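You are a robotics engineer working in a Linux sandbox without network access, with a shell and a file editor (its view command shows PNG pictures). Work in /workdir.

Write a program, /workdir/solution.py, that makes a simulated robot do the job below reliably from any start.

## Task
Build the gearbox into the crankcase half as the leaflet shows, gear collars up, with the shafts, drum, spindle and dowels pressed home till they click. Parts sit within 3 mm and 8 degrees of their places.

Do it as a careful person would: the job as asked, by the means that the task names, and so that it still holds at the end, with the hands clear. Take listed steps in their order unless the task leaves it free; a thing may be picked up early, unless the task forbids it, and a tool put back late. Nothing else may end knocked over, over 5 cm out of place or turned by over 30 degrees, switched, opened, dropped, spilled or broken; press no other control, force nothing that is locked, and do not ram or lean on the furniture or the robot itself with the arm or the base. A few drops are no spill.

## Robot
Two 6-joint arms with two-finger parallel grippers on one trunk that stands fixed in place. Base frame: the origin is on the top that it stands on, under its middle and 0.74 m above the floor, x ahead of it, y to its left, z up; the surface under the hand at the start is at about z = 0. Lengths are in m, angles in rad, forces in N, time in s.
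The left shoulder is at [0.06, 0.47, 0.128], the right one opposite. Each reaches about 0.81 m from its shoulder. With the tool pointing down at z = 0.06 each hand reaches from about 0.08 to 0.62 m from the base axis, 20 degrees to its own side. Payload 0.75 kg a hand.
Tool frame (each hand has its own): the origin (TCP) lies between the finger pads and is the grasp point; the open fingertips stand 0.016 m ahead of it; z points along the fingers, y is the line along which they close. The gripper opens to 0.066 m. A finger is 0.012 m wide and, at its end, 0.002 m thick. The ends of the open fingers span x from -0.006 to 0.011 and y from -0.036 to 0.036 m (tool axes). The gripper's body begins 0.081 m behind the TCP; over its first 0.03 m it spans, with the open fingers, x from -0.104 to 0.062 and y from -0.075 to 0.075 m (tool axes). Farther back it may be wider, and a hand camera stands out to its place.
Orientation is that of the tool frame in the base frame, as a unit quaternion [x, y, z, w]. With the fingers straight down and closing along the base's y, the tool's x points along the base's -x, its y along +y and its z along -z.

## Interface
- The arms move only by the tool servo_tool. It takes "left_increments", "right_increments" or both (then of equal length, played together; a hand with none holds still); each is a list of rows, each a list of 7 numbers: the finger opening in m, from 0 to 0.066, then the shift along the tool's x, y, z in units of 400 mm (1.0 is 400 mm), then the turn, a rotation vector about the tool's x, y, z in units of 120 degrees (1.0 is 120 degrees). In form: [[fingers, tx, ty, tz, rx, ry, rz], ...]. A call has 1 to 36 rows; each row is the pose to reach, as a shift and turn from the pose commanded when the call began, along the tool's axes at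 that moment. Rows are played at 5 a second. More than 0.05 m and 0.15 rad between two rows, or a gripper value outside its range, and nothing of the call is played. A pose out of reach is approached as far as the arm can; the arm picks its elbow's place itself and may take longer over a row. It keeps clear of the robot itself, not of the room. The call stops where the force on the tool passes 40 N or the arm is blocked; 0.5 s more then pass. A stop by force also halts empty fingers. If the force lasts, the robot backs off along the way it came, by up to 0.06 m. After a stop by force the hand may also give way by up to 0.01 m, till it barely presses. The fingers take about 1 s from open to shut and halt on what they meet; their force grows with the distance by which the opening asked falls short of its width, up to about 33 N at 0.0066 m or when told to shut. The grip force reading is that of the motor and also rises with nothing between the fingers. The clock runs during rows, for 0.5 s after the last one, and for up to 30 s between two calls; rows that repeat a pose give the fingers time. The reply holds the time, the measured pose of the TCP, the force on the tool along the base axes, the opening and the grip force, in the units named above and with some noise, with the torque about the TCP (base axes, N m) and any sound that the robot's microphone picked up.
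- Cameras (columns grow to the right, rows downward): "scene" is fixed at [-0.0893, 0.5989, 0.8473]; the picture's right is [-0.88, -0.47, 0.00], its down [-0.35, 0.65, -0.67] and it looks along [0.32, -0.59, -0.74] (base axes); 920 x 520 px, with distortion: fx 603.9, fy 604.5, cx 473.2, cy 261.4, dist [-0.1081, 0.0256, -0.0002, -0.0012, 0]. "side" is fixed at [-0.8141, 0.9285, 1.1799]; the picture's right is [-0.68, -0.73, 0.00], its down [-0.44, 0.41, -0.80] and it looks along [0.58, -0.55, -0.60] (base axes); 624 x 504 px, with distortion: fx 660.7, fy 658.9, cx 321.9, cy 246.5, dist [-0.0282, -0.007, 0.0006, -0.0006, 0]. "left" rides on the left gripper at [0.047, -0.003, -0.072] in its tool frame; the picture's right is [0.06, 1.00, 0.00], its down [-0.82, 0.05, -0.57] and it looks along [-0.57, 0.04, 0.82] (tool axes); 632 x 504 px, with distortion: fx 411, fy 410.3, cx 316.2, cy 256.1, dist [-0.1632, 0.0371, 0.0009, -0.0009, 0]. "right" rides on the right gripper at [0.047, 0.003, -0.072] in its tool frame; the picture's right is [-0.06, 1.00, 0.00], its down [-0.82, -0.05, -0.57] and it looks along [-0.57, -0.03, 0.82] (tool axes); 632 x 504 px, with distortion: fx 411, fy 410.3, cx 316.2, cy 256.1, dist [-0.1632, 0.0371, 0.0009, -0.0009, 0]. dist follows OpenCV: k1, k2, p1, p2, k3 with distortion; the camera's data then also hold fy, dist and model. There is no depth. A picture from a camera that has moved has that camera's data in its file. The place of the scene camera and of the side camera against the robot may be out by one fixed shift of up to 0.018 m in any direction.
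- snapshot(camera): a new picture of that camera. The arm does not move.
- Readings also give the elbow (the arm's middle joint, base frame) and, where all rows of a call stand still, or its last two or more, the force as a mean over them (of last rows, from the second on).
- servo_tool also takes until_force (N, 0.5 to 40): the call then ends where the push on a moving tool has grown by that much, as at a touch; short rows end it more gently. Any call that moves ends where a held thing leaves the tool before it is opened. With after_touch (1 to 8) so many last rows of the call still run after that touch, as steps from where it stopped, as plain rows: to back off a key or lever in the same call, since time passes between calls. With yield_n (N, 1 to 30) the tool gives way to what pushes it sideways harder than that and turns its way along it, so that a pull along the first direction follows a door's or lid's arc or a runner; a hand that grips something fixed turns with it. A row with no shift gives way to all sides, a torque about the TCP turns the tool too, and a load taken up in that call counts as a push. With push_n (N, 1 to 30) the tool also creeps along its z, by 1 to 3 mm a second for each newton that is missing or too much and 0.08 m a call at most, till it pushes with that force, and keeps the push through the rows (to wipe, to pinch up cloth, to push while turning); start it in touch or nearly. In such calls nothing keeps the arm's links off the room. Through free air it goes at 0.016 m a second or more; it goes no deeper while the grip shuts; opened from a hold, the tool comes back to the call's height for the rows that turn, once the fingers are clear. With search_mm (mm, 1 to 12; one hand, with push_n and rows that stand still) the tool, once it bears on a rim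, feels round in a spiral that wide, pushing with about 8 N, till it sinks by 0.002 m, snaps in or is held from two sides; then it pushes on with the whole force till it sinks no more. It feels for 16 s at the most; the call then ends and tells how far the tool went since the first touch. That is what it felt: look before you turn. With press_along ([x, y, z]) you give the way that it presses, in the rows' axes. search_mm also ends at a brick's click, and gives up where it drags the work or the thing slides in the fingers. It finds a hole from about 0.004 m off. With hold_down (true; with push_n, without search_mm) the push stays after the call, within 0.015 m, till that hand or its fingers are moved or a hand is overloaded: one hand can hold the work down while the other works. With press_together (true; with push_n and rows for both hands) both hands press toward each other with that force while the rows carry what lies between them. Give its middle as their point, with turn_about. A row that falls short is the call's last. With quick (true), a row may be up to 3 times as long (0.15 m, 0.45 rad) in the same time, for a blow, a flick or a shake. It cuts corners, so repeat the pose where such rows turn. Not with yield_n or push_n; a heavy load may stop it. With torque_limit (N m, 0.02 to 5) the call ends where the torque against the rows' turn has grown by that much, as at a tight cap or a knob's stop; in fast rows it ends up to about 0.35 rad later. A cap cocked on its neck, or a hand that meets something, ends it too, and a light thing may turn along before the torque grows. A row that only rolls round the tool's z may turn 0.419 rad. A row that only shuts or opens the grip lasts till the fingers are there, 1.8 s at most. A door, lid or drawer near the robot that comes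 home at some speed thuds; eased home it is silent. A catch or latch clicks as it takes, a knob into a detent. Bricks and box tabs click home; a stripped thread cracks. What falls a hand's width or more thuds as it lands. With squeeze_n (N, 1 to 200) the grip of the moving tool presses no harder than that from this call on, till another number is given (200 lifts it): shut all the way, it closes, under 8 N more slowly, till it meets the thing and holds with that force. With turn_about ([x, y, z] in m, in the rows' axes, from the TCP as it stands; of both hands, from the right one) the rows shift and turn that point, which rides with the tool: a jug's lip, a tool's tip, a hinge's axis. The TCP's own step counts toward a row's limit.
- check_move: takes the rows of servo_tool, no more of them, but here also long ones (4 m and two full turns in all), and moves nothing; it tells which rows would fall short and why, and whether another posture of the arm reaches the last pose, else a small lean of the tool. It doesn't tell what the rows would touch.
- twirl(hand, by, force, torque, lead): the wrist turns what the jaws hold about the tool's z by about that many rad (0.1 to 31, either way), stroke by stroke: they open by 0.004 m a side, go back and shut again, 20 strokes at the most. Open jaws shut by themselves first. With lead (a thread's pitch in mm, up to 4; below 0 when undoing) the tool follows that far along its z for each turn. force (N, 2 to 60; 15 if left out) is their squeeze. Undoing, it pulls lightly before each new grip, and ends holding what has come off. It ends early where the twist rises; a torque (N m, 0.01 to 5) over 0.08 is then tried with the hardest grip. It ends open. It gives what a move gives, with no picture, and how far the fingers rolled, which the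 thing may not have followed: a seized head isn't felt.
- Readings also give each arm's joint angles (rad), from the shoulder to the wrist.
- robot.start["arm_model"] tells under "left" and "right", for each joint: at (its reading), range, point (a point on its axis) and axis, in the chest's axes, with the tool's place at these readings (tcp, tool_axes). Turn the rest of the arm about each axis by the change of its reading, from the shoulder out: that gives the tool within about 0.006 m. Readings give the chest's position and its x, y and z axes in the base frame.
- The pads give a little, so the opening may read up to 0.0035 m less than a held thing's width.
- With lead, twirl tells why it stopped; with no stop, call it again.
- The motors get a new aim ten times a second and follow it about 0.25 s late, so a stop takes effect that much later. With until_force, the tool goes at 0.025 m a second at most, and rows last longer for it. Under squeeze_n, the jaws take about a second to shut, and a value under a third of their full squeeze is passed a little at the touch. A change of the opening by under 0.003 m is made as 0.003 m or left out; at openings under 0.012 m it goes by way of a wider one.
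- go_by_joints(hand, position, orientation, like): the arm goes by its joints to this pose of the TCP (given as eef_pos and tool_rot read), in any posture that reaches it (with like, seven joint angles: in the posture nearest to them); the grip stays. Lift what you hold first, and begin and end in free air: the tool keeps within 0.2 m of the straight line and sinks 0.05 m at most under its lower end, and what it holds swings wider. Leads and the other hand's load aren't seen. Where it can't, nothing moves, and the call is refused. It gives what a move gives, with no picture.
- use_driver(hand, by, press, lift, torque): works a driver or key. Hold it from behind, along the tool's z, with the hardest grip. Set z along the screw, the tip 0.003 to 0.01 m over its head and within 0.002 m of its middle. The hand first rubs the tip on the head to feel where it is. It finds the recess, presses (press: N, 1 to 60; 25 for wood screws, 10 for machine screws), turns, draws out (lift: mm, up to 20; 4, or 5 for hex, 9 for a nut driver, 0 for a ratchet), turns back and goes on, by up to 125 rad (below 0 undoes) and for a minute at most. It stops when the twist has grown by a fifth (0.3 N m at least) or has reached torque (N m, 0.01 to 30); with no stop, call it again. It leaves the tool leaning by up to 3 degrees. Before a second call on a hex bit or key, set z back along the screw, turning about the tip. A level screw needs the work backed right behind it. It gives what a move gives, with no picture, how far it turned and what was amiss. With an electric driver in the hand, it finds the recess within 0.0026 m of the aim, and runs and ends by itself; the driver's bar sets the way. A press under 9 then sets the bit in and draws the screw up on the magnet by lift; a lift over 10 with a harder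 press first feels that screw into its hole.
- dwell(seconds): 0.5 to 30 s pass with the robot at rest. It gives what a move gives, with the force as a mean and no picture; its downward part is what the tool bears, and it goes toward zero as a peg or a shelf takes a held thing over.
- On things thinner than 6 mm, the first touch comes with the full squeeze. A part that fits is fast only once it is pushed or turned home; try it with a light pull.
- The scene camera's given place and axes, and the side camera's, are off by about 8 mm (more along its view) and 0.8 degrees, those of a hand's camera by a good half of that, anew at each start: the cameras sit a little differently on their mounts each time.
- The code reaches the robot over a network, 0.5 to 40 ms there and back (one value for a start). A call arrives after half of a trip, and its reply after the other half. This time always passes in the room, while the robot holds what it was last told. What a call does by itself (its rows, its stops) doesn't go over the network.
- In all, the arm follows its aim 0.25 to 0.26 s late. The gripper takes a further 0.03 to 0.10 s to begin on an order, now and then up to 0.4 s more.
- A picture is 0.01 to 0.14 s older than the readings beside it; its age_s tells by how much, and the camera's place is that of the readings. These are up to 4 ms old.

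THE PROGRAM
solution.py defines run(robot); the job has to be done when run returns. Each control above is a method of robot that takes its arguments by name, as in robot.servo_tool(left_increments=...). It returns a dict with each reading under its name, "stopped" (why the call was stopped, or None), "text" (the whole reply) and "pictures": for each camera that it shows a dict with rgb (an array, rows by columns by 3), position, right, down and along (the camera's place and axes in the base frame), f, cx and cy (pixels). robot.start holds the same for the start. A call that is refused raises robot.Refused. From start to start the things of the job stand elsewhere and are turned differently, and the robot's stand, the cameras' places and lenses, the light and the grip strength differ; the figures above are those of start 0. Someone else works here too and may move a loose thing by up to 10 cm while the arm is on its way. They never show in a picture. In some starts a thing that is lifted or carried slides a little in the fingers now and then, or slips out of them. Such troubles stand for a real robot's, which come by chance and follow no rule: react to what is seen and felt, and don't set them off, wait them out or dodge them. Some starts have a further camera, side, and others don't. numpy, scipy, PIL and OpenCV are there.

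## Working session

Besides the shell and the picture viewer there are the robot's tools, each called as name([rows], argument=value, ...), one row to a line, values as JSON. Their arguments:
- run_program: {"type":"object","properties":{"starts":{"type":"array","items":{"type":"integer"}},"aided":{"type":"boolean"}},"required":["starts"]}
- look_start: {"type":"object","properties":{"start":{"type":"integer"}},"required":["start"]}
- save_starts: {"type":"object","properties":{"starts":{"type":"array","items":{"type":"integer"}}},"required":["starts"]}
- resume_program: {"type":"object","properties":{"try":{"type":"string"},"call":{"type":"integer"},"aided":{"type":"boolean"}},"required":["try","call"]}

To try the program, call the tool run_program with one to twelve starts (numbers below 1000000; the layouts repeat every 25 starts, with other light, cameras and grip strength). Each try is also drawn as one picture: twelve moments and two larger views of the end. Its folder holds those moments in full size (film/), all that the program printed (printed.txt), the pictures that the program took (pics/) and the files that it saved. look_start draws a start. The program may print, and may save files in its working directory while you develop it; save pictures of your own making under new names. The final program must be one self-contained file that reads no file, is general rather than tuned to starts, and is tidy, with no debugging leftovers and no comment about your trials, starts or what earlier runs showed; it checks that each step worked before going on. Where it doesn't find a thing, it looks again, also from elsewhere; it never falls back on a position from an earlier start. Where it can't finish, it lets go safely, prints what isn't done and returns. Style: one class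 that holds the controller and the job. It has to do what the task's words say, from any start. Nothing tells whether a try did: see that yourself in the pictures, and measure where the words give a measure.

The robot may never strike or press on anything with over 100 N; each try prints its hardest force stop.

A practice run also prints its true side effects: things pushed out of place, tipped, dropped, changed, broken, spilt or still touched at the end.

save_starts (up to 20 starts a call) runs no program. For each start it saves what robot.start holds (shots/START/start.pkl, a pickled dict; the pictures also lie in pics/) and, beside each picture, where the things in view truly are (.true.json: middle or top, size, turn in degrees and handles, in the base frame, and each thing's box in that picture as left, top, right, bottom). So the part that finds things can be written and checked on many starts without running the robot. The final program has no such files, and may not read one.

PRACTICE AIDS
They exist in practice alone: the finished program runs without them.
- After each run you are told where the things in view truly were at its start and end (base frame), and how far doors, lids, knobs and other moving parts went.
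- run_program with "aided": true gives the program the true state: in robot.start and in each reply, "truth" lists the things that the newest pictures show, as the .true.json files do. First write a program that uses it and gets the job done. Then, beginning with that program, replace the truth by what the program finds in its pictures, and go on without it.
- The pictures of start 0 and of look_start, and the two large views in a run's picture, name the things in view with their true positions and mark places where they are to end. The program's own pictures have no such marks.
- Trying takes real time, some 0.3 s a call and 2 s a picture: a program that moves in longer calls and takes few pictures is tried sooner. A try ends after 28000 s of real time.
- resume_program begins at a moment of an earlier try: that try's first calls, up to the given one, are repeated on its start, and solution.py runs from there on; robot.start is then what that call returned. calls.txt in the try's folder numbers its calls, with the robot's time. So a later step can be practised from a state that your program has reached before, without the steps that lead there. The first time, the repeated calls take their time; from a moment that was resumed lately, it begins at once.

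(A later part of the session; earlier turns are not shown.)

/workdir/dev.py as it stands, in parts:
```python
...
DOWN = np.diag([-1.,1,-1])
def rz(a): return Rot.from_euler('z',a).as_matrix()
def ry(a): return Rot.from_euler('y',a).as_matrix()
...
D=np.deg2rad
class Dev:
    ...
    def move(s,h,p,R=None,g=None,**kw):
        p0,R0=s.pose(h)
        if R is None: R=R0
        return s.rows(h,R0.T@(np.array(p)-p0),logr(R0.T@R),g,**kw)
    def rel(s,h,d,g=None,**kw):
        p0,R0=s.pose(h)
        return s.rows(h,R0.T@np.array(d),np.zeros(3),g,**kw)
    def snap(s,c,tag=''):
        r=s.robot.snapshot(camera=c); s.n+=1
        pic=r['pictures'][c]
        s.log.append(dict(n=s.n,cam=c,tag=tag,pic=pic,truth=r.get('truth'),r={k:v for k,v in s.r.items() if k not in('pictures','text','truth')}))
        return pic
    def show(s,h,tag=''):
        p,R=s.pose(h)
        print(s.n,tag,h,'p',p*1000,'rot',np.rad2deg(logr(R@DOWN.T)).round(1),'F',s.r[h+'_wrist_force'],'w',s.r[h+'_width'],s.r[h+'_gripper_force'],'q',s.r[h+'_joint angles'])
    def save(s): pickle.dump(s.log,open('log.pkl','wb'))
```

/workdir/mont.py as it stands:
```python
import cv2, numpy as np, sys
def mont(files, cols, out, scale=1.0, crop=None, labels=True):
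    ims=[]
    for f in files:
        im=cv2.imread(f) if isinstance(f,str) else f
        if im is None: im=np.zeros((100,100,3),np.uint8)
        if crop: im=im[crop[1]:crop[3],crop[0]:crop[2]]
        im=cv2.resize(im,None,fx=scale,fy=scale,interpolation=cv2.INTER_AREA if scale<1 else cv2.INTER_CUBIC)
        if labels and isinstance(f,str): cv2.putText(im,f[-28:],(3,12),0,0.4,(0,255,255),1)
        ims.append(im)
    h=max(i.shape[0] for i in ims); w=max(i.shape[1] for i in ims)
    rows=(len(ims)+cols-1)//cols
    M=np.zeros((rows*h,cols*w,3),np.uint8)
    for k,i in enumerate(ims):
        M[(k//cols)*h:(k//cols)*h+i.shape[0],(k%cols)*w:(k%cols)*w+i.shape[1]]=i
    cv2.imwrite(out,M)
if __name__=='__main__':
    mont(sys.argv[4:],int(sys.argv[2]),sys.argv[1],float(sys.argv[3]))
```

run_program(starts=[3])

```text
start 3: the program ran to its end; ended at 26 s after 29 calls; force stops 0; side effects: none; picture: runs/005_start3/film.png
truly, at the start (base frame, m): largest countershaft gear middle [0.168, -0.218, 0.008], turned 89.0 degrees; large countershaft gear middle [0.612, -0.259, 0.008], turned -4.0 degrees; small countershaft gear middle [0.199, -0.353, 0.008], turned 31.0 degrees; smallest countershaft gear middle [0.359, -0.424, 0.007], turned 67.0 degrees; small mainshaft gear middle [0.602, 0.341, 0.008], turned -12.0 degrees; medium mainshaft gear middle [0.251, 0.0, 0.008], turned 156.0 degrees; large mainshaft gear middle [0.145, 0.223, 0.007], turned -76.0 degrees; kick pinion middle [0.514, 0.103, 0.005], turned 34.0 degrees; shift fork middle [0.234, 0.3, 0.008], turned -140.0 degrees; shift fork middle [0.137, 0.023, 0.008], turned 93.0 degrees; thrust washer middle [0.423, -0.24, 0.025], turned -101.0 degrees; thrust washer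 middle [0.413, -0.295, 0.025], turned -101.0 degrees; oil strainer middle [0.366, -0.294, 0.033], turned -101.0 degrees; mainshaft middle [0.497, 0.346, 0.051], turned -91.0 degrees; countershaft middle [0.497, 0.296, 0.051], turned -91.0 degrees; shift drum middle [0.377, 0.238, 0.015], turned -48.0 degrees
truly, at the end (base frame, m): largest countershaft gear middle [0.168, -0.218, 0.008], turned 89.0 degrees; large countershaft gear middle [0.612, -0.259, 0.008], turned -4.0 degrees; small countershaft gear middle [0.199, -0.353, 0.008], turned 31.0 degrees; smallest countershaft gear middle [0.359, -0.424, 0.007], turned 67.0 degrees; small mainshaft gear middle [0.602, 0.341, 0.008], turned -12.0 degrees; medium mainshaft gear middle [0.251, 0.0, 0.008], turned 156.0 degrees; kick pinion middle [0.514, 0.103, 0.005], turned 34.0 degrees; shift fork middle [0.234, 0.3, 0.008], turned -140.0 degrees; shift fork middle [0.137, 0.023, 0.008], turned 93.0 degrees; thrust washer middle [0.413, -0.295, 0.025], turned -101.0 degrees; oil strainer middle [0.366, -0.294, 0.033], turned -101.0 degrees; mainshaft middle [0.497, 0.346, 0.051], turned -91.0 degrees; countershaft middle [0.497, 0.296, 0.051], turned -91.0 degrees; shift drum middle [0.377, 0.238, 0.015], turned -48.0 degrees; kick spindle middle [0.494, 0.186, 0.058], turned -91.0 degrees; case dowel middle [0.509, 0.045, 0.005], turned 178.0 degrees
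1  right p [ 301.6 -399.4  250.6] rot [ 0.7  0.1 -0.2] F [5.5, 2.3, 2.4] w 0.0661 0.0 q [0.274, -0.353, 0.0, 1.857, 0.014, 1.637, 0.278]
2  left p [478.  146.6 266.3] rot [-0.2 -8.9  0.1] F [-3.9, 2.8, -1.3] w 0.0661 0.1 q [0.695, 0.759, 0.0, 0.253, -0.106, 2.007, 0.644]
4  left p [478.5 147.1 265.9] rot [ 0.  -8.9  0.1] F [-4.3, 2.8, -0.3] w 0.0661 0.1 q [0.695, 0.764, 0.0, 0.244, -0.112, 2.012, 0.642]
6  left p [478.9 146.8 265.8] rot [ 0.  -8.9  0.2] F [-3.2, 2.2, -0.5] w 0.0661 0.0 q [0.695, 0.771, 0.0, 0.23, -0.112, 2.018, 0.642]
9  left p [530.  137.2 188.4] rot [ -0.2 -14.9  -0.7] F [5.2, -3.7, 4.1] w 0.0661 0.0 q [0.67, 0.717, 0.0, 0.63, -0.157, 1.587, 0.639]
11  left p [531.7 116.4 189.9] rot [ -0.1 -14.9  -0.3] F [-4.8, 4.3, 0.0] w 0.0661 0.1 q [0.698, 0.904, 0.0, 0.269, -0.168, 1.765, 0.642]
13  left p [532.  116.3 189.5] rot [ -0.1 -14.9   0. ] F [-4.0, 4.2, -0.4] w 0.0661 0.0 q [0.698, 0.908, 0.0, 0.262, -0.169, 1.766, 0.648]
16  left p [491.5 141.3 120.5] rot [  0.  -15.1   0.3] F [9.9, -7.9, 0.3] w 0.0661 0.0 q [0.714, 0.539, 0.0, 1.169, -0.182, 1.239, 0.759]
18  left p [488.   51.3 132. ] rot [ -0.7 -15.8  -0.1] F [-10.5, 11.9, -3.1] w 0.0661 0.0 q [0.84, 0.831, 0.0, 0.613, -0.195, 1.503, 0.831]
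20  left p [489.3  35.2 129. ] rot [ -0.5 -15.6   0.5] F [-3.9, 7.0, -0.7] w 0.0661 0.1 q [0.855, 1.0, 0.0, 0.297, -0.199, 1.658, 0.829]
24  right p [ 514.7 -177.2  263.7] rot [  0.  -11.7  -0.2] F [-3.0, -2.8, -0.7] w 0.0661 0.1 q [0.616, 0.78, 0.0, 0.227, -0.127, 1.965, 0.559]
26  right p [ 531.8 -120.5  192.5] rot [ -0.1 -15.3   0.5] F [-7.5, -4.9, -2.0] w 0.0661 0.1 q [0.695, 0.848, 0.0, 0.37, -0.171, 1.716, 0.642]
28  right p [ 490.2 -118.5  107.1] rot [ -0.8 -14.2   0.1] F [11.2, 8.9, 0.7] w 0.0661 0.2 q [0.749, 0.618, 0.0, 1.077, -0.187, 1.276, 0.785]
```

```bash
cd /workdir; ls runs/005_start3/pics/*.png; python3 - <<'EOF'
from mont import *
import glob
fs=[f for f in sorted(glob.glob('runs/005_start3/pics/*.png')) if '/000' not in f]
ims=[cv2.rotate(cv2.imread(f),cv2.ROTATE_180) for f in fs]
mont([ims[i] for i in (0,3,4,7,8,9,10,11)],3,'tmp/m1.png',1.0)
EOF
```

```text
runs/005_start3/pics/000_left.png
runs/005_start3/pics/000_right.png
runs/005_start3/pics/000_scene.png
runs/005_start3/pics/000_side.png
runs/005_start3/pics/004_left.png
runs/005_start3/pics/006_left.png
runs/005_start3/pics/008_left.png
runs/005_start3/pics/011_left.png
runs/005_start3/pics/013_left.png
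runs/005_start3/pics/016_left.png
runs/005_start3/pics/019_left.png
runs/005_start3/pics/021_left.png
runs/005_start3/pics/023_left.png
runs/005_start3/pics/029_right.png
runs/005_start3/pics/031_right.png
runs/005_start3/pics/033_right.png
```

View /workdir/tmp/m1.png

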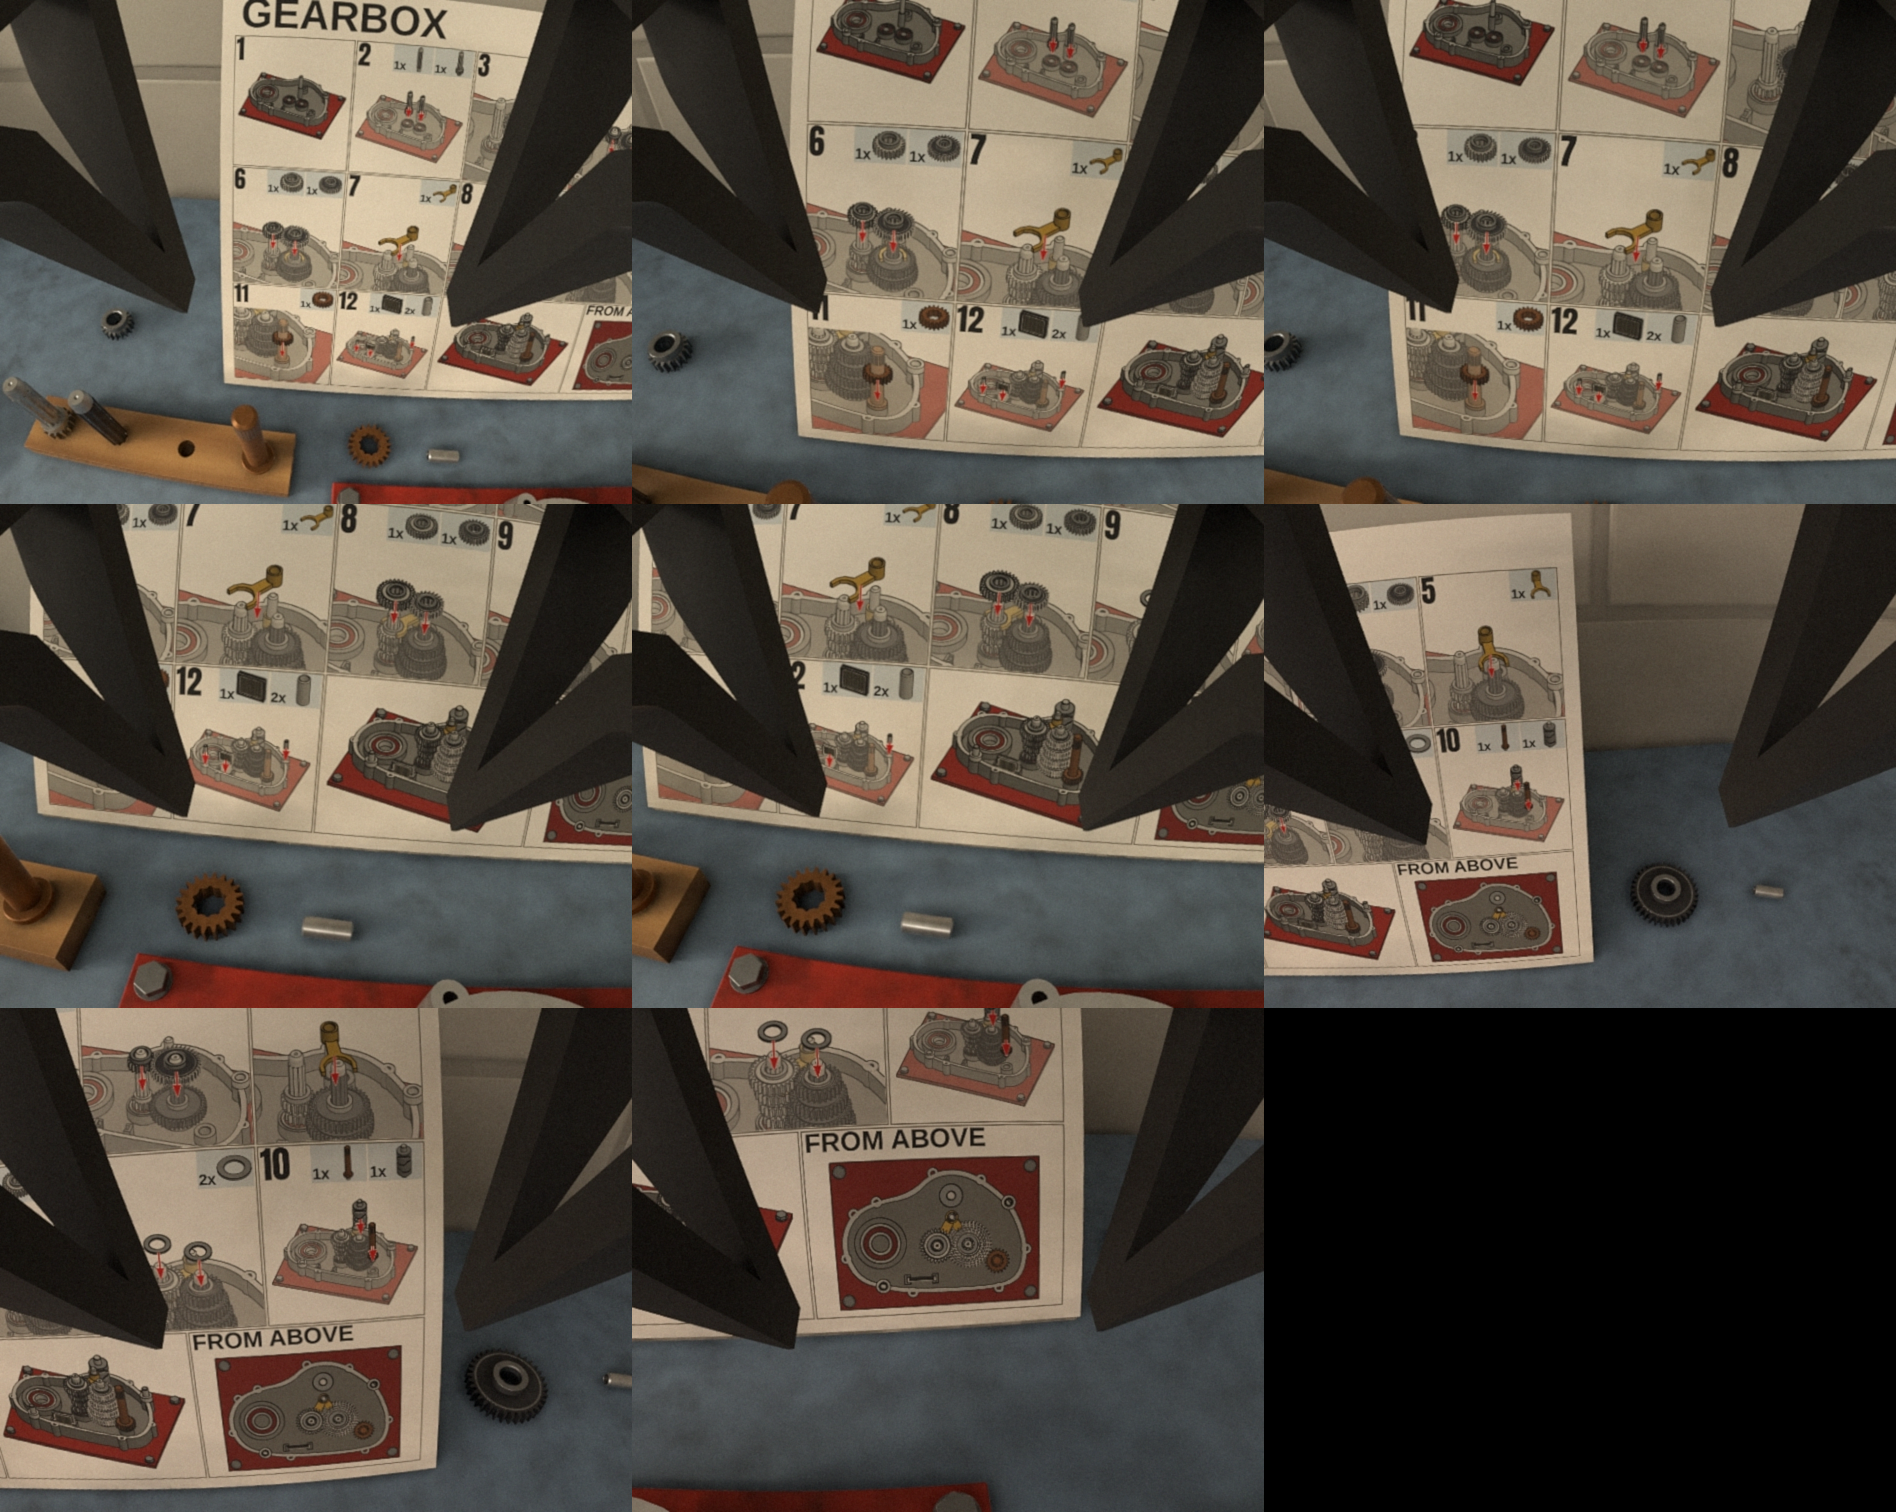

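```bash
cd /workdir; cat > solution.py <<'EOF'
import sys; sys.path.insert(0,'/workdir')
from dev import *
def run(robot):
    d=Dev(robot)
    d.move('right',[0.3,-0.4,0.25],DOWN); d.show('right')
    R=ry(D(-60))@DOWN
    d.move('left',[0.5,0.14,0.26],R)
    for z,x in ((0.2,0.635),(0.135,0.60),(0.08,0.565)):
        for y in (0.12,0.04):
            d.move('left',[x,y,z],R); d.show('left'); d.snap('left')
        d.move('left',[x-0.03,0.14,z+.02],R)
    d.move('left',[0.45,0.14,0.25],R)
    d.move('left',[0.35,0.35,0.25],DOWN)
    d.move('right',[0.5,-0.14,0.26],R)
    for z,x in ((0.2,0.635),(0.135,0.60),(0.08,0.565)):
        for y in (-0.14,-0.06):
            d.move('right',[x,y,z],R); d.show('right'); d.snap('right')
        d.move('right',[x-0.03,-0.14,z+.02],R)
    d.save()
EOF
```

```text
(no output)
```

run_program(starts=[3])

```text
start 3: the program ran to its end; ended at 39 s after 35 calls; force stops 0; side effects: none; picture: runs/006_start3/film.png
truly, at the start (base frame, m): largest countershaft gear middle [0.168, -0.218, 0.008], turned 89.0 degrees; large countershaft gear middle [0.612, -0.259, 0.008], turned -4.0 degrees; small countershaft gear middle [0.199, -0.353, 0.008], turned 31.0 degrees; smallest countershaft gear middle [0.359, -0.424, 0.007], turned 67.0 degrees; small mainshaft gear middle [0.602, 0.341, 0.008], turned -12.0 degrees; medium mainshaft gear middle [0.251, 0.0, 0.008], turned 156.0 degrees; large mainshaft gear middle [0.145, 0.223, 0.007], turned -76.0 degrees; kick pinion middle [0.514, 0.103, 0.005], turned 34.0 degrees; shift fork middle [0.234, 0.3, 0.008], turned -140.0 degrees; shift fork middle [0.137, 0.023, 0.008], turned 93.0 degrees; thrust washer middle [0.423, -0.24, 0.025], turned -101.0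 degrees; thrust washer middle [0.413, -0.295, 0.025], turned -101.0 degrees; oil strainer middle [0.366, -0.294, 0.033], turned -101.0 degrees; mainshaft middle [0.497, 0.346, 0.051], turned -91.0 degrees; countershaft middle [0.497, 0.296, 0.051], turned -91.0 degrees; shift drum middle [0.377, 0.238, 0.015], turned -48.0 degrees
truly, at the end (base frame, m): largest countershaft gear middle [0.168, -0.218, 0.008], turned 89.0 degrees; large countershaft gear middle [0.612, -0.259, 0.008], turned -4.0 degrees; small countershaft gear middle [0.199, -0.353, 0.008], turned 31.0 degrees; smallest countershaft gear middle [0.359, -0.424, 0.007], turned 67.0 degrees; small mainshaft gear middle [0.602, 0.341, 0.008], turned -12.0 degrees; medium mainshaft gear middle [0.251, 0.0, 0.008], turned 156.0 degrees; kick pinion middle [0.514, 0.103, 0.005], turned 34.0 degrees; shift fork middle [0.234, 0.3, 0.008], turned -140.0 degrees; shift fork middle [0.137, 0.023, 0.008], turned 93.0 degrees; thrust washer middle [0.413, -0.295, 0.025], turned -101.0 degrees; oil strainer middle [0.366, -0.294, 0.033], turned -101.0 degrees; mainshaft middle [0.497, 0.349, 0.051], turned -93.0 degrees; countershaft middle [0.495, 0.299, 0.051], turned -93.0 degrees; shift drum middle [0.377, 0.238, 0.015], turned -48.0 degrees; kick spindle middle [0.49, 0.189, 0.058], turned -103.0 degrees; case dowel middle [0.509, 0.045, 0.005], turned 178.0 degrees
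1  right p [ 301.6 -399.4  250.6] rot [ 0.7  0.1 -0.2] F [5.5, 2.3, 2.4] w 0.0661 0.0 q [0.274, -0.353, 0.0, 1.857, 0.014, 1.637, 0.278]
3  left p [634.  121.1 193.3] rot [  0.1 -59.7  -0.1] F [-9.3, 7.8, -2.1] w 0.0661 0.1 q [0.716, 0.674, 0.0, 1.0, -0.916, 0.798, 1.148]
5  left p [637.4  54.8 199.3] rot [  0.7 -59.7  -0.1] F [-4.2, 4.2, 0.4] w 0.0661 0.0 q [0.799, 1.061, 0.0, 0.25, -0.773, 1.108, 0.883]
8  left p [604.  125.2 154.1] rot [ -0.6 -61.4   1.1] F [-0.3, -0.2, 3.3] w 0.0661 0.1 q [0.752, 0.602, 0.0, 1.279, -1.162, 0.71, 1.492]
10  left p [597.5  38.9 130.2] rot [  0.4 -59.7  -0.5] F [-8.8, 11.9, -0.5] w 0.0661 0.1 q [0.867, 0.874, 0.0, 0.843, -1.005, 0.895, 1.304]
13  left p [570.2 121.9  97.3] rot [ -0.8 -61.3   1. ] F [-0.1, 0.9, 4.6] w 0.0661 0.1 q [0.803, 0.611, 0.0, 1.471, -1.381, 0.693, 1.805]
15  left p [559.1  37.3  71.1] rot [  0.2 -59.3  -0.5] F [-7.5, 9.8, 1.0] w 0.0661 0.0 q [0.923, 0.843, 0.0, 1.105, -1.182, 0.838, 1.604]
21  right p [ 635.2 -135.3  198.5] rot [  0.1 -60.   -0.2] F [-11.1, -7.0, -1.4] w 0.0661 0.2 q [0.693, 0.632, 0.0, 1.061, -0.927, 0.763, 1.162]
23  right p [639.  -60.7 201.4] rot [  0.1 -60.1  -0.1] F [-10.4, -11.4, -2.3] w 0.0661 0.0 q [0.789, 0.965, 0.0, 0.435, -0.801, 1.026, 0.958]
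26  right p [ 599.5 -140.8  152.6] rot [  1.1 -61.2  -0.5] F [0.5, 1.4, 3.3] w 0.0661 0.0 q [0.731, 0.553, 0.0, 1.368, -1.197, 0.668, 1.527]
28  right p [600.5 -64.2 129. ] rot [ -0.5 -59.4   0.1] F [-9.5, -10.5, -0.4] w 0.0661 0.0 q [0.834, 0.796, 0.0, 0.993, -1.044, 0.836, 1.363]
31  right p [ 566.3 -140.1   97.5] rot [  1.  -60.9  -0.7] F [0.9, 1.0, 3.1] w 0.0661 0.0 q [0.78, 0.562, 0.0, 1.555, -1.424, 0.661, 1.85]
33  right p [561.8 -63.1  74.4] rot [ -0.4 -59.8   0.1] F [-6.9, -8.6, 1.2] w 0.0661 0.0 q [0.892, 0.771, 0.0, 1.234, -1.243, 0.792, 1.674]
```

```bash
cd /workdir; python3 - <<'EOF'
from mont import *
import glob
r=sorted(glob.glob('runs/*'))[-1]
fs=[f for f in sorted(glob.glob(r+'/pics/*.png')) if '/000' not in f]
ims=[cv2.rotate(cv2.imread(f),cv2.ROTATE_180) for f in fs]
ims=[np.clip(i*1.35,0,255).astype(np.uint8) for i in ims]
mont(ims,3,'tmp/m1.png',1.0)
EOF
```

```text
(no output)
```

View /workdir/tmp/m1.png

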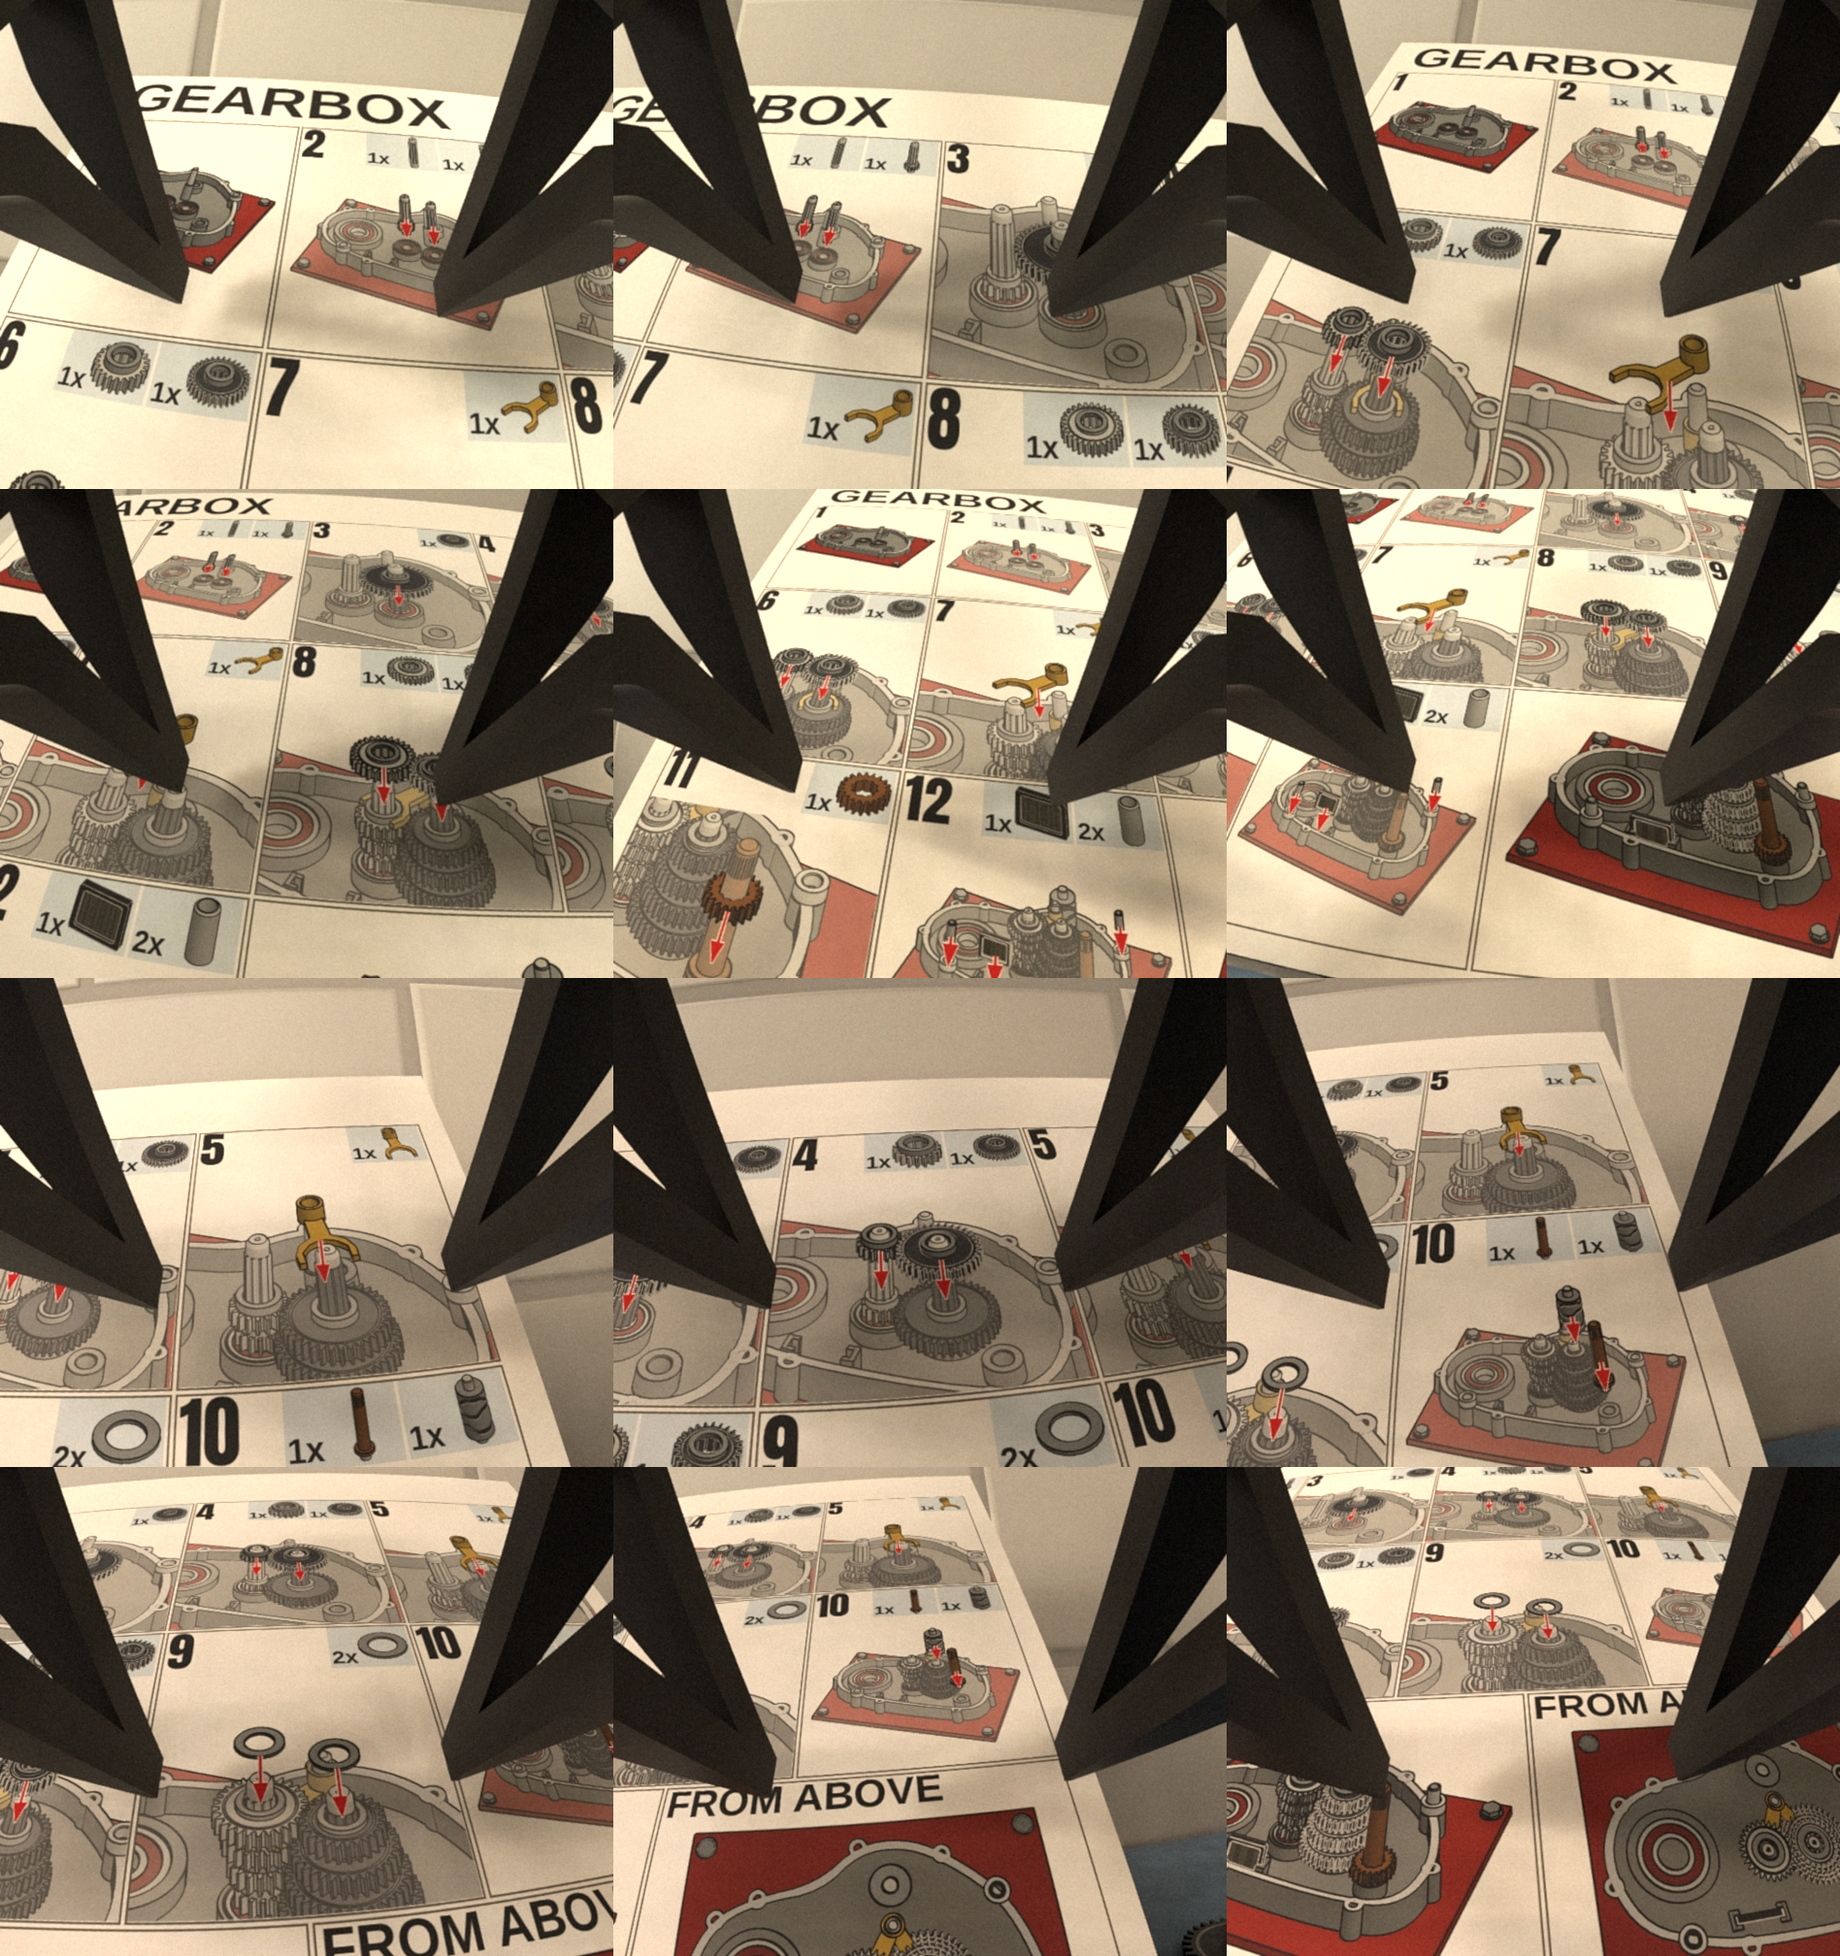

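```bash
cd /workdir; cat > solution.py <<'EOF'
import sys; sys.path.insert(0,'/workdir')
from dev import *
def lookat(d,h,target,dist,yaw,tilt,tag='',up=0.25):
    """camera looks at target, which sits `up` (tan) above the picture's middle"""
    R=rz(D(yaw))@ry(D(tilt))@DOWN
    cam=np.array([.047,0,-.072]); along=np.array([-.57,0,.82]); down=np.array([-.82,0,-.57])
    ray=along-up*down; ray/=np.linalg.norm(ray)
    p=np.array(target)-R@(cam+ray*dist)
    d.move(h,p,R); d.show(h,tag); d.snap(h,tag)
def run(robot):
    d=Dev(robot)
    d.move('left',[0.3,0.4,0.25],DOWN)
    C=np.array([0.385,-0.03,0.02])
    for yaw,tilt,dist in ((0,0,.3),(0,15,.28),(30,10,.25),(60,0,.26),(90,0,.26),(120,0,.26),(60,-20,.28),(0,-20,.28),(-45,0,.26),(-90,0,.26)):
        lookat(d,'right',C,dist,yaw,tilt,'case')
    for off in ((0,-.05),(0,0),(0.04,0),(-.04,0.02)):
        for yaw,tilt in ((0,10),(50,-15)):
            lookat(d,'right',C+[*off,0],.2,yaw,tilt,'caseclose')
    d.move('right',[.35,-.25,.2],DOWN)
    for yaw,tilt in ((0,0),(60,0),(0,-25),(-70,-10)):
        lookat(d,'right',[.395,-.26,.025],.16,yaw,tilt,'rack2')
    d.move('right',[.3,-.3,.15],DOWN)
    for t in ([0.168,-0.218,.008],[0.199,-0.353,.008],[0.359,-0.424,.008]):
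        for yaw,tilt in ((0,10),(30,-20)):
            lookat(d,'right',t,.14,yaw,tilt,'gear',up=.1)
    d.move('right',[0.3,-0.4,0.25],DOWN)
    d.move('left',[0.35,0.15,0.25],DOWN)
    for yaw,tilt,dist in ((0,0,.3),(0,15,.28),(-30,10,.25),(-60,0,.26),(-90,0,.26),(-120,0,.26),(-60,-20,.28),(0,-20,.28),(45,0,.26),(90,0,.26)):
        lookat(d,'left',C,dist,yaw,tilt,'case')
    d.move('left',[0.35,0.25,0.2],DOWN)
    for t in ([.497,.186,.055],[.497,.32,.055]):
        for yaw,tilt in ((0,-30),(-30,-30),(0,0)):
            lookat(d,'left',t,.18,yaw,tilt,'rack1',up=.2)
    d.move('left',[0.35,0.25,0.2],DOWN)
    for t,tag in (([.377,.238,.015],'drum'),([.234,.3,.008],'fork'),([.145,.223,.008],'gear'),([.251,0,.008],'gear')):
        for yaw,tilt in ((0,10),(-50,-20),(45,0)):
            lookat(d,'left',t,.15,yaw,tilt,tag,up=.15)
    d.move('left',[0.35,0.25,0.2],DOWN)
    for g in (.066,.05,.03,.015,0):
        d.rel('left',[0,0,0],g=g,hold=4); d.snap('left','fingers')
        d.rel('right',[0,0,0],g=g,hold=4); d.snap('right','fingers')
    d.save()
EOF
```

```text
(no output)
```

run_program(starts=[3], aided=true)

```text
start 3: the program ran to its end; ended at 149 s after 140 calls; force stops 0; side effects: none; picture: runs/007_start3/film.png
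truly, at the start (base frame, m): largest countershaft gear middle [0.168, -0.218, 0.008], turned 89.0 degrees; large countershaft gear middle [0.612, -0.259, 0.008], turned -4.0 degrees; small countershaft gear middle [0.199, -0.353, 0.008], turned 31.0 degrees; smallest countershaft gear middle [0.359, -0.424, 0.007], turned 67.0 degrees; small mainshaft gear middle [0.602, 0.341, 0.008], turned -12.0 degrees; medium mainshaft gear middle [0.251, 0.0, 0.008], turned 156.0 degrees; large mainshaft gear middle [0.145, 0.223, 0.007], turned -76.0 degrees; kick pinion middle [0.514, 0.103, 0.005], turned 34.0 degrees; shift fork middle [0.234, 0.3, 0.008], turned -140.0 degrees; shift fork middle [0.137, 0.023, 0.008], turned 93.0 degrees; thrust washer middle [0.423, -0.24, 0.025], turned -101.0 degrees; thrust washer middle [0.413, -0.295, 0.025], turned -101.0 degrees; oil strainer middle [0.366, -0.294, 0.033], turned -101.0 degrees; mainshaft middle [0.497, 0.346, 0.051], turned -91.0 degrees; countershaft middle [0.497, 0.296, 0.051], turned -91.0 degrees; shift drum middle [0.377, 0.238, 0.015], turned -48.0 degrees
truly, at the end (base frame, m): largest countershaft gear middle [0.168, -0.218, 0.008], turned 89.0 degrees; large countershaft gear middle [0.612, -0.259, 0.008], turned -4.0 degrees; small countershaft gear middle [0.199, -0.353, 0.008], turned 31.0 degrees; smallest countershaft gear middle [0.359, -0.424, 0.007], turned 67.0 degrees; small mainshaft gear middle [0.602, 0.341, 0.008], turned -12.0 degrees; medium mainshaft gear middle [0.251, 0.0, 0.008], turned 156.0 degrees; large mainshaft gear middle [0.145, 0.223, 0.007], turned -76.0 degrees; kick pinion middle [0.514, 0.103, 0.005], turned 34.0 degrees; shift fork middle [0.234, 0.3, 0.008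], turned -140.0 degrees; shift fork middle [0.137, 0.023, 0.008], turned 93.0 degrees; thrust washer middle [0.423, -0.24, 0.025], turned -101.0 degrees; thrust washer middle [0.413, -0.295, 0.025], turned -101.0 degrees; oil strainer middle [0.366, -0.294, 0.033], turned -101.0 degrees; mainshaft middle [0.497, 0.346, 0.051], turned -91.0 degrees; countershaft middle [0.497, 0.296, 0.051], turned -91.0 degrees; shift drum middle [0.377, 0.238, 0.015], turned -48.0 degrees
rot [ -0.6 -30.3   0.3] F [0.5, -0.4, 3.6] w 0.0661 0.1 q [0.806, 0.173, 0.0, 1.778, -0.49, 0.866, 1.073]
85 rack1 left p [436.5 216.1 115.4] rot [ -7.5 -28.5 -29.9] F [5.8, -5.8, -0.7] w 0.0661 0.0 q [0.613, 0.094, 0.0, 1.929, -0.075, 0.614, 0.129]
87 rack1 left p [469.7 188.2 153.7] rot [-0.3 -0.5 -0.3] F [-8.7, 5.7, -2.4] w 0.0661 0.0 q [0.602, 0.499, 0.0, 1.105, 0.002, 1.531, 0.597]
89 rack1 left p [428.7 319.2 119.5] rot [  0.1 -29.3   0.5] F [5.7, -3.8, 0.3] w 0.0661 0.0 q [0.51, -0.052, 0.0, 2.098, -0.394, 0.682, 0.771]
91 rack1 left p [435.5 351.6 123.3] rot [ -8.1 -29.3 -29.4] F [-1.7, -1.2, -1.9] w 0.0661 0.2 q [0.229, -0.098, 0.0, 2.14, 0.264, 0.613, -0.476]
93 rack1 left p [474.7 325.4 151.4] rot [-0.2 -0.6  0.3] F [-8.2, 3.2, -1.0] w 0.0661 0.1 q [0.335, 0.283, 0.0, 1.45, 0.0, 1.398, 0.34]
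96 drum left p [367.3 235.9  86.2] rot [-0.5  8.8  0.2] F [0.0, 0.1, 2.3] w 0.0661 0.0 q [0.602, 0.26, 0.0, 1.717, 0.099, 1.288, 0.571]
98 drum left p [350.  269.1  63.5] rot [ -8.4 -17.4 -49.6] F [4.3, -4.6, -1.7] w 0.0661 0.2 q [0.545, -0.031, 0.0, 2.234, 0.182, 0.641, -0.459]
100 drum left p [361.9 227.7  79.9] rot [-0.6 -0.4 44.6] F [-5.6, 4.7, 0.4] w 0.0661 0.1 q [0.675, 0.19, 0.0, 1.836, 0.0, 1.103, 1.454]
102 fork left p [229.8 296.6  71.6] rot [0.  9.8 1.3] F [5.3, -3.6, -1.6] w 0.0661 0.1 q [0.705, -0.141, 0.0, 2.293, 0.124, 1.121, 0.665]
104 fork left p [205.4 329.5  62.1] rot [ -9.2 -18.4 -50.2] F [2.3, -4.4, 1.6] w 0.0661 0.1 q [0.698, -0.593, 0.0, 2.728, 0.113, 0.67, -0.267]
106 fork left p [217.8 289.   69.8] rot [-0.1 -0.4 44.4] F [-3.4, 3.7, -1.5] w 0.0661 0.0 q [0.859, -0.232, 0.0, 2.382, -0.005, 0.99, 1.637]
108 gear left p [141.5 223.2  72.8] rot [0.2 9.9 1.1] F [-2.6, 4.3, 0.3] w 0.0661 0.0 q [1.131, -0.126, 0.0, 2.272, 0.178, 1.077, 1.059]
110 gear left p [129.8 238.6  65.1] rot [ -5.2  -7.4 -29.2] F [2.6, -5.4, 0.0] w 0.0661 0.0 q [1.335, -0.307, 0.0, 2.48, -0.093, 0.833, 0.88]
112 gear left p [128.5 240.6  64.3] rot [ -5.   -6.7 -24.4] F [-0.5, 4.2, -1.5] w 0.0661 0.0 q [1.335, -0.305, 0.0, 2.478, -0.089, 0.843, 0.963]
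114 gear left p [240.4  -1.8  72.8] rot [ 0.3 10.  -0.3] F [-5.0, 10.4, -0.7] w 0.0661 0.1 q [1.143, 0.639, 0.0, 1.147, 0.159, 1.436, 1.11]
116 gear left p [230.7  31.   53.9] rot [ -8.1 -17.9 -48. ] F [3.2, -7.9, -1.4] w 0.0661 0.0 q [1.255, 0.321, 0.0, 1.777, -0.194, 0.745, 0.531]
118 gear left p [231.8 -14.8  78.4] rot [-0.8 -0.4 43.4] F [-3.8, 9.9, -1.8] w 0.0661 0.1 q [1.232, 0.599, 0.0, 1.187, -0.005, 1.34, 1.991]
```

```bash
cd /workdir; python3 - <<'EOF'
from mont import *
import pickle
L=pickle.load(open('runs/007_start3/log.pkl','rb'))
print([(i,l['tag']) for i,l in enumerate(L)])
def im(i):
    a=np.clip(L[i]['pic']['rgb'][...,::-1]*1.3,0,255).astype(np.uint8).copy()
    cv2.putText(a,str(i),(3,20),0,0.7,(0,255,255),2); return a
mont([im(i) for i in (1,4,7,10,11,12,13,14,16)],3,'tmp/m1.png',1.0)
mont([im(i)[:400] for i in (18,19,20,22,23,27,38,39,41,44,45,47,48,51,53)],3,'tmp/m2.png',1.0)
EOF
```

```text
[(0, 'case'), (1, 'case'), (2, 'case'), (3, 'case'), (4, 'case'), (5, 'case'), (6, 'case'), (7, 'case'), (8, 'case'), (9, 'case'), (10, 'caseclose'), (11, 'caseclose'), (12, 'caseclose'), (13, 'caseclose'), (14, 'caseclose'), (15, 'caseclose'), (16, 'caseclose'), (17, 'caseclose'), (18, 'rack2'), (19, 'rack2'), (20, 'rack2'), (21, 'rack2'), (22, 'gear'), (23, 'gear'), (24, 'gear'), (25, 'gear'), (26, 'gear'), (27, 'gear'), (28, 'case'), (29, 'case'), (30, 'case'), (31, 'case'), (32, 'case'), (33, 'case'), (34, 'case'), (35, 'case'), (36, 'case'), (37, 'case'), (38, 'rack1'), (39, 'rack1'), (40, 'rack1'), (41, 'rack1'), (42, 'rack1'), (43, 'rack1'), (44, 'drum'), (45, 'drum'), (46, 'drum'), (47, 'fork'), (48, 'fork'), (49, 'fork'), (50, 'gear'), (51, 'gear'), (52, 'gear'), (53, 'gear'), (54, 'gear'), (55, 'gear'), (56, 'fingers'), (57, 'fingers'), (58, 'fingers'),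 (59, 'fingers'), (60, 'fingers'), (61, 'fingers'), (62, 'fingers'), (63, 'fingers'), (64, 'fingers'), (65, 'fingers')]
```

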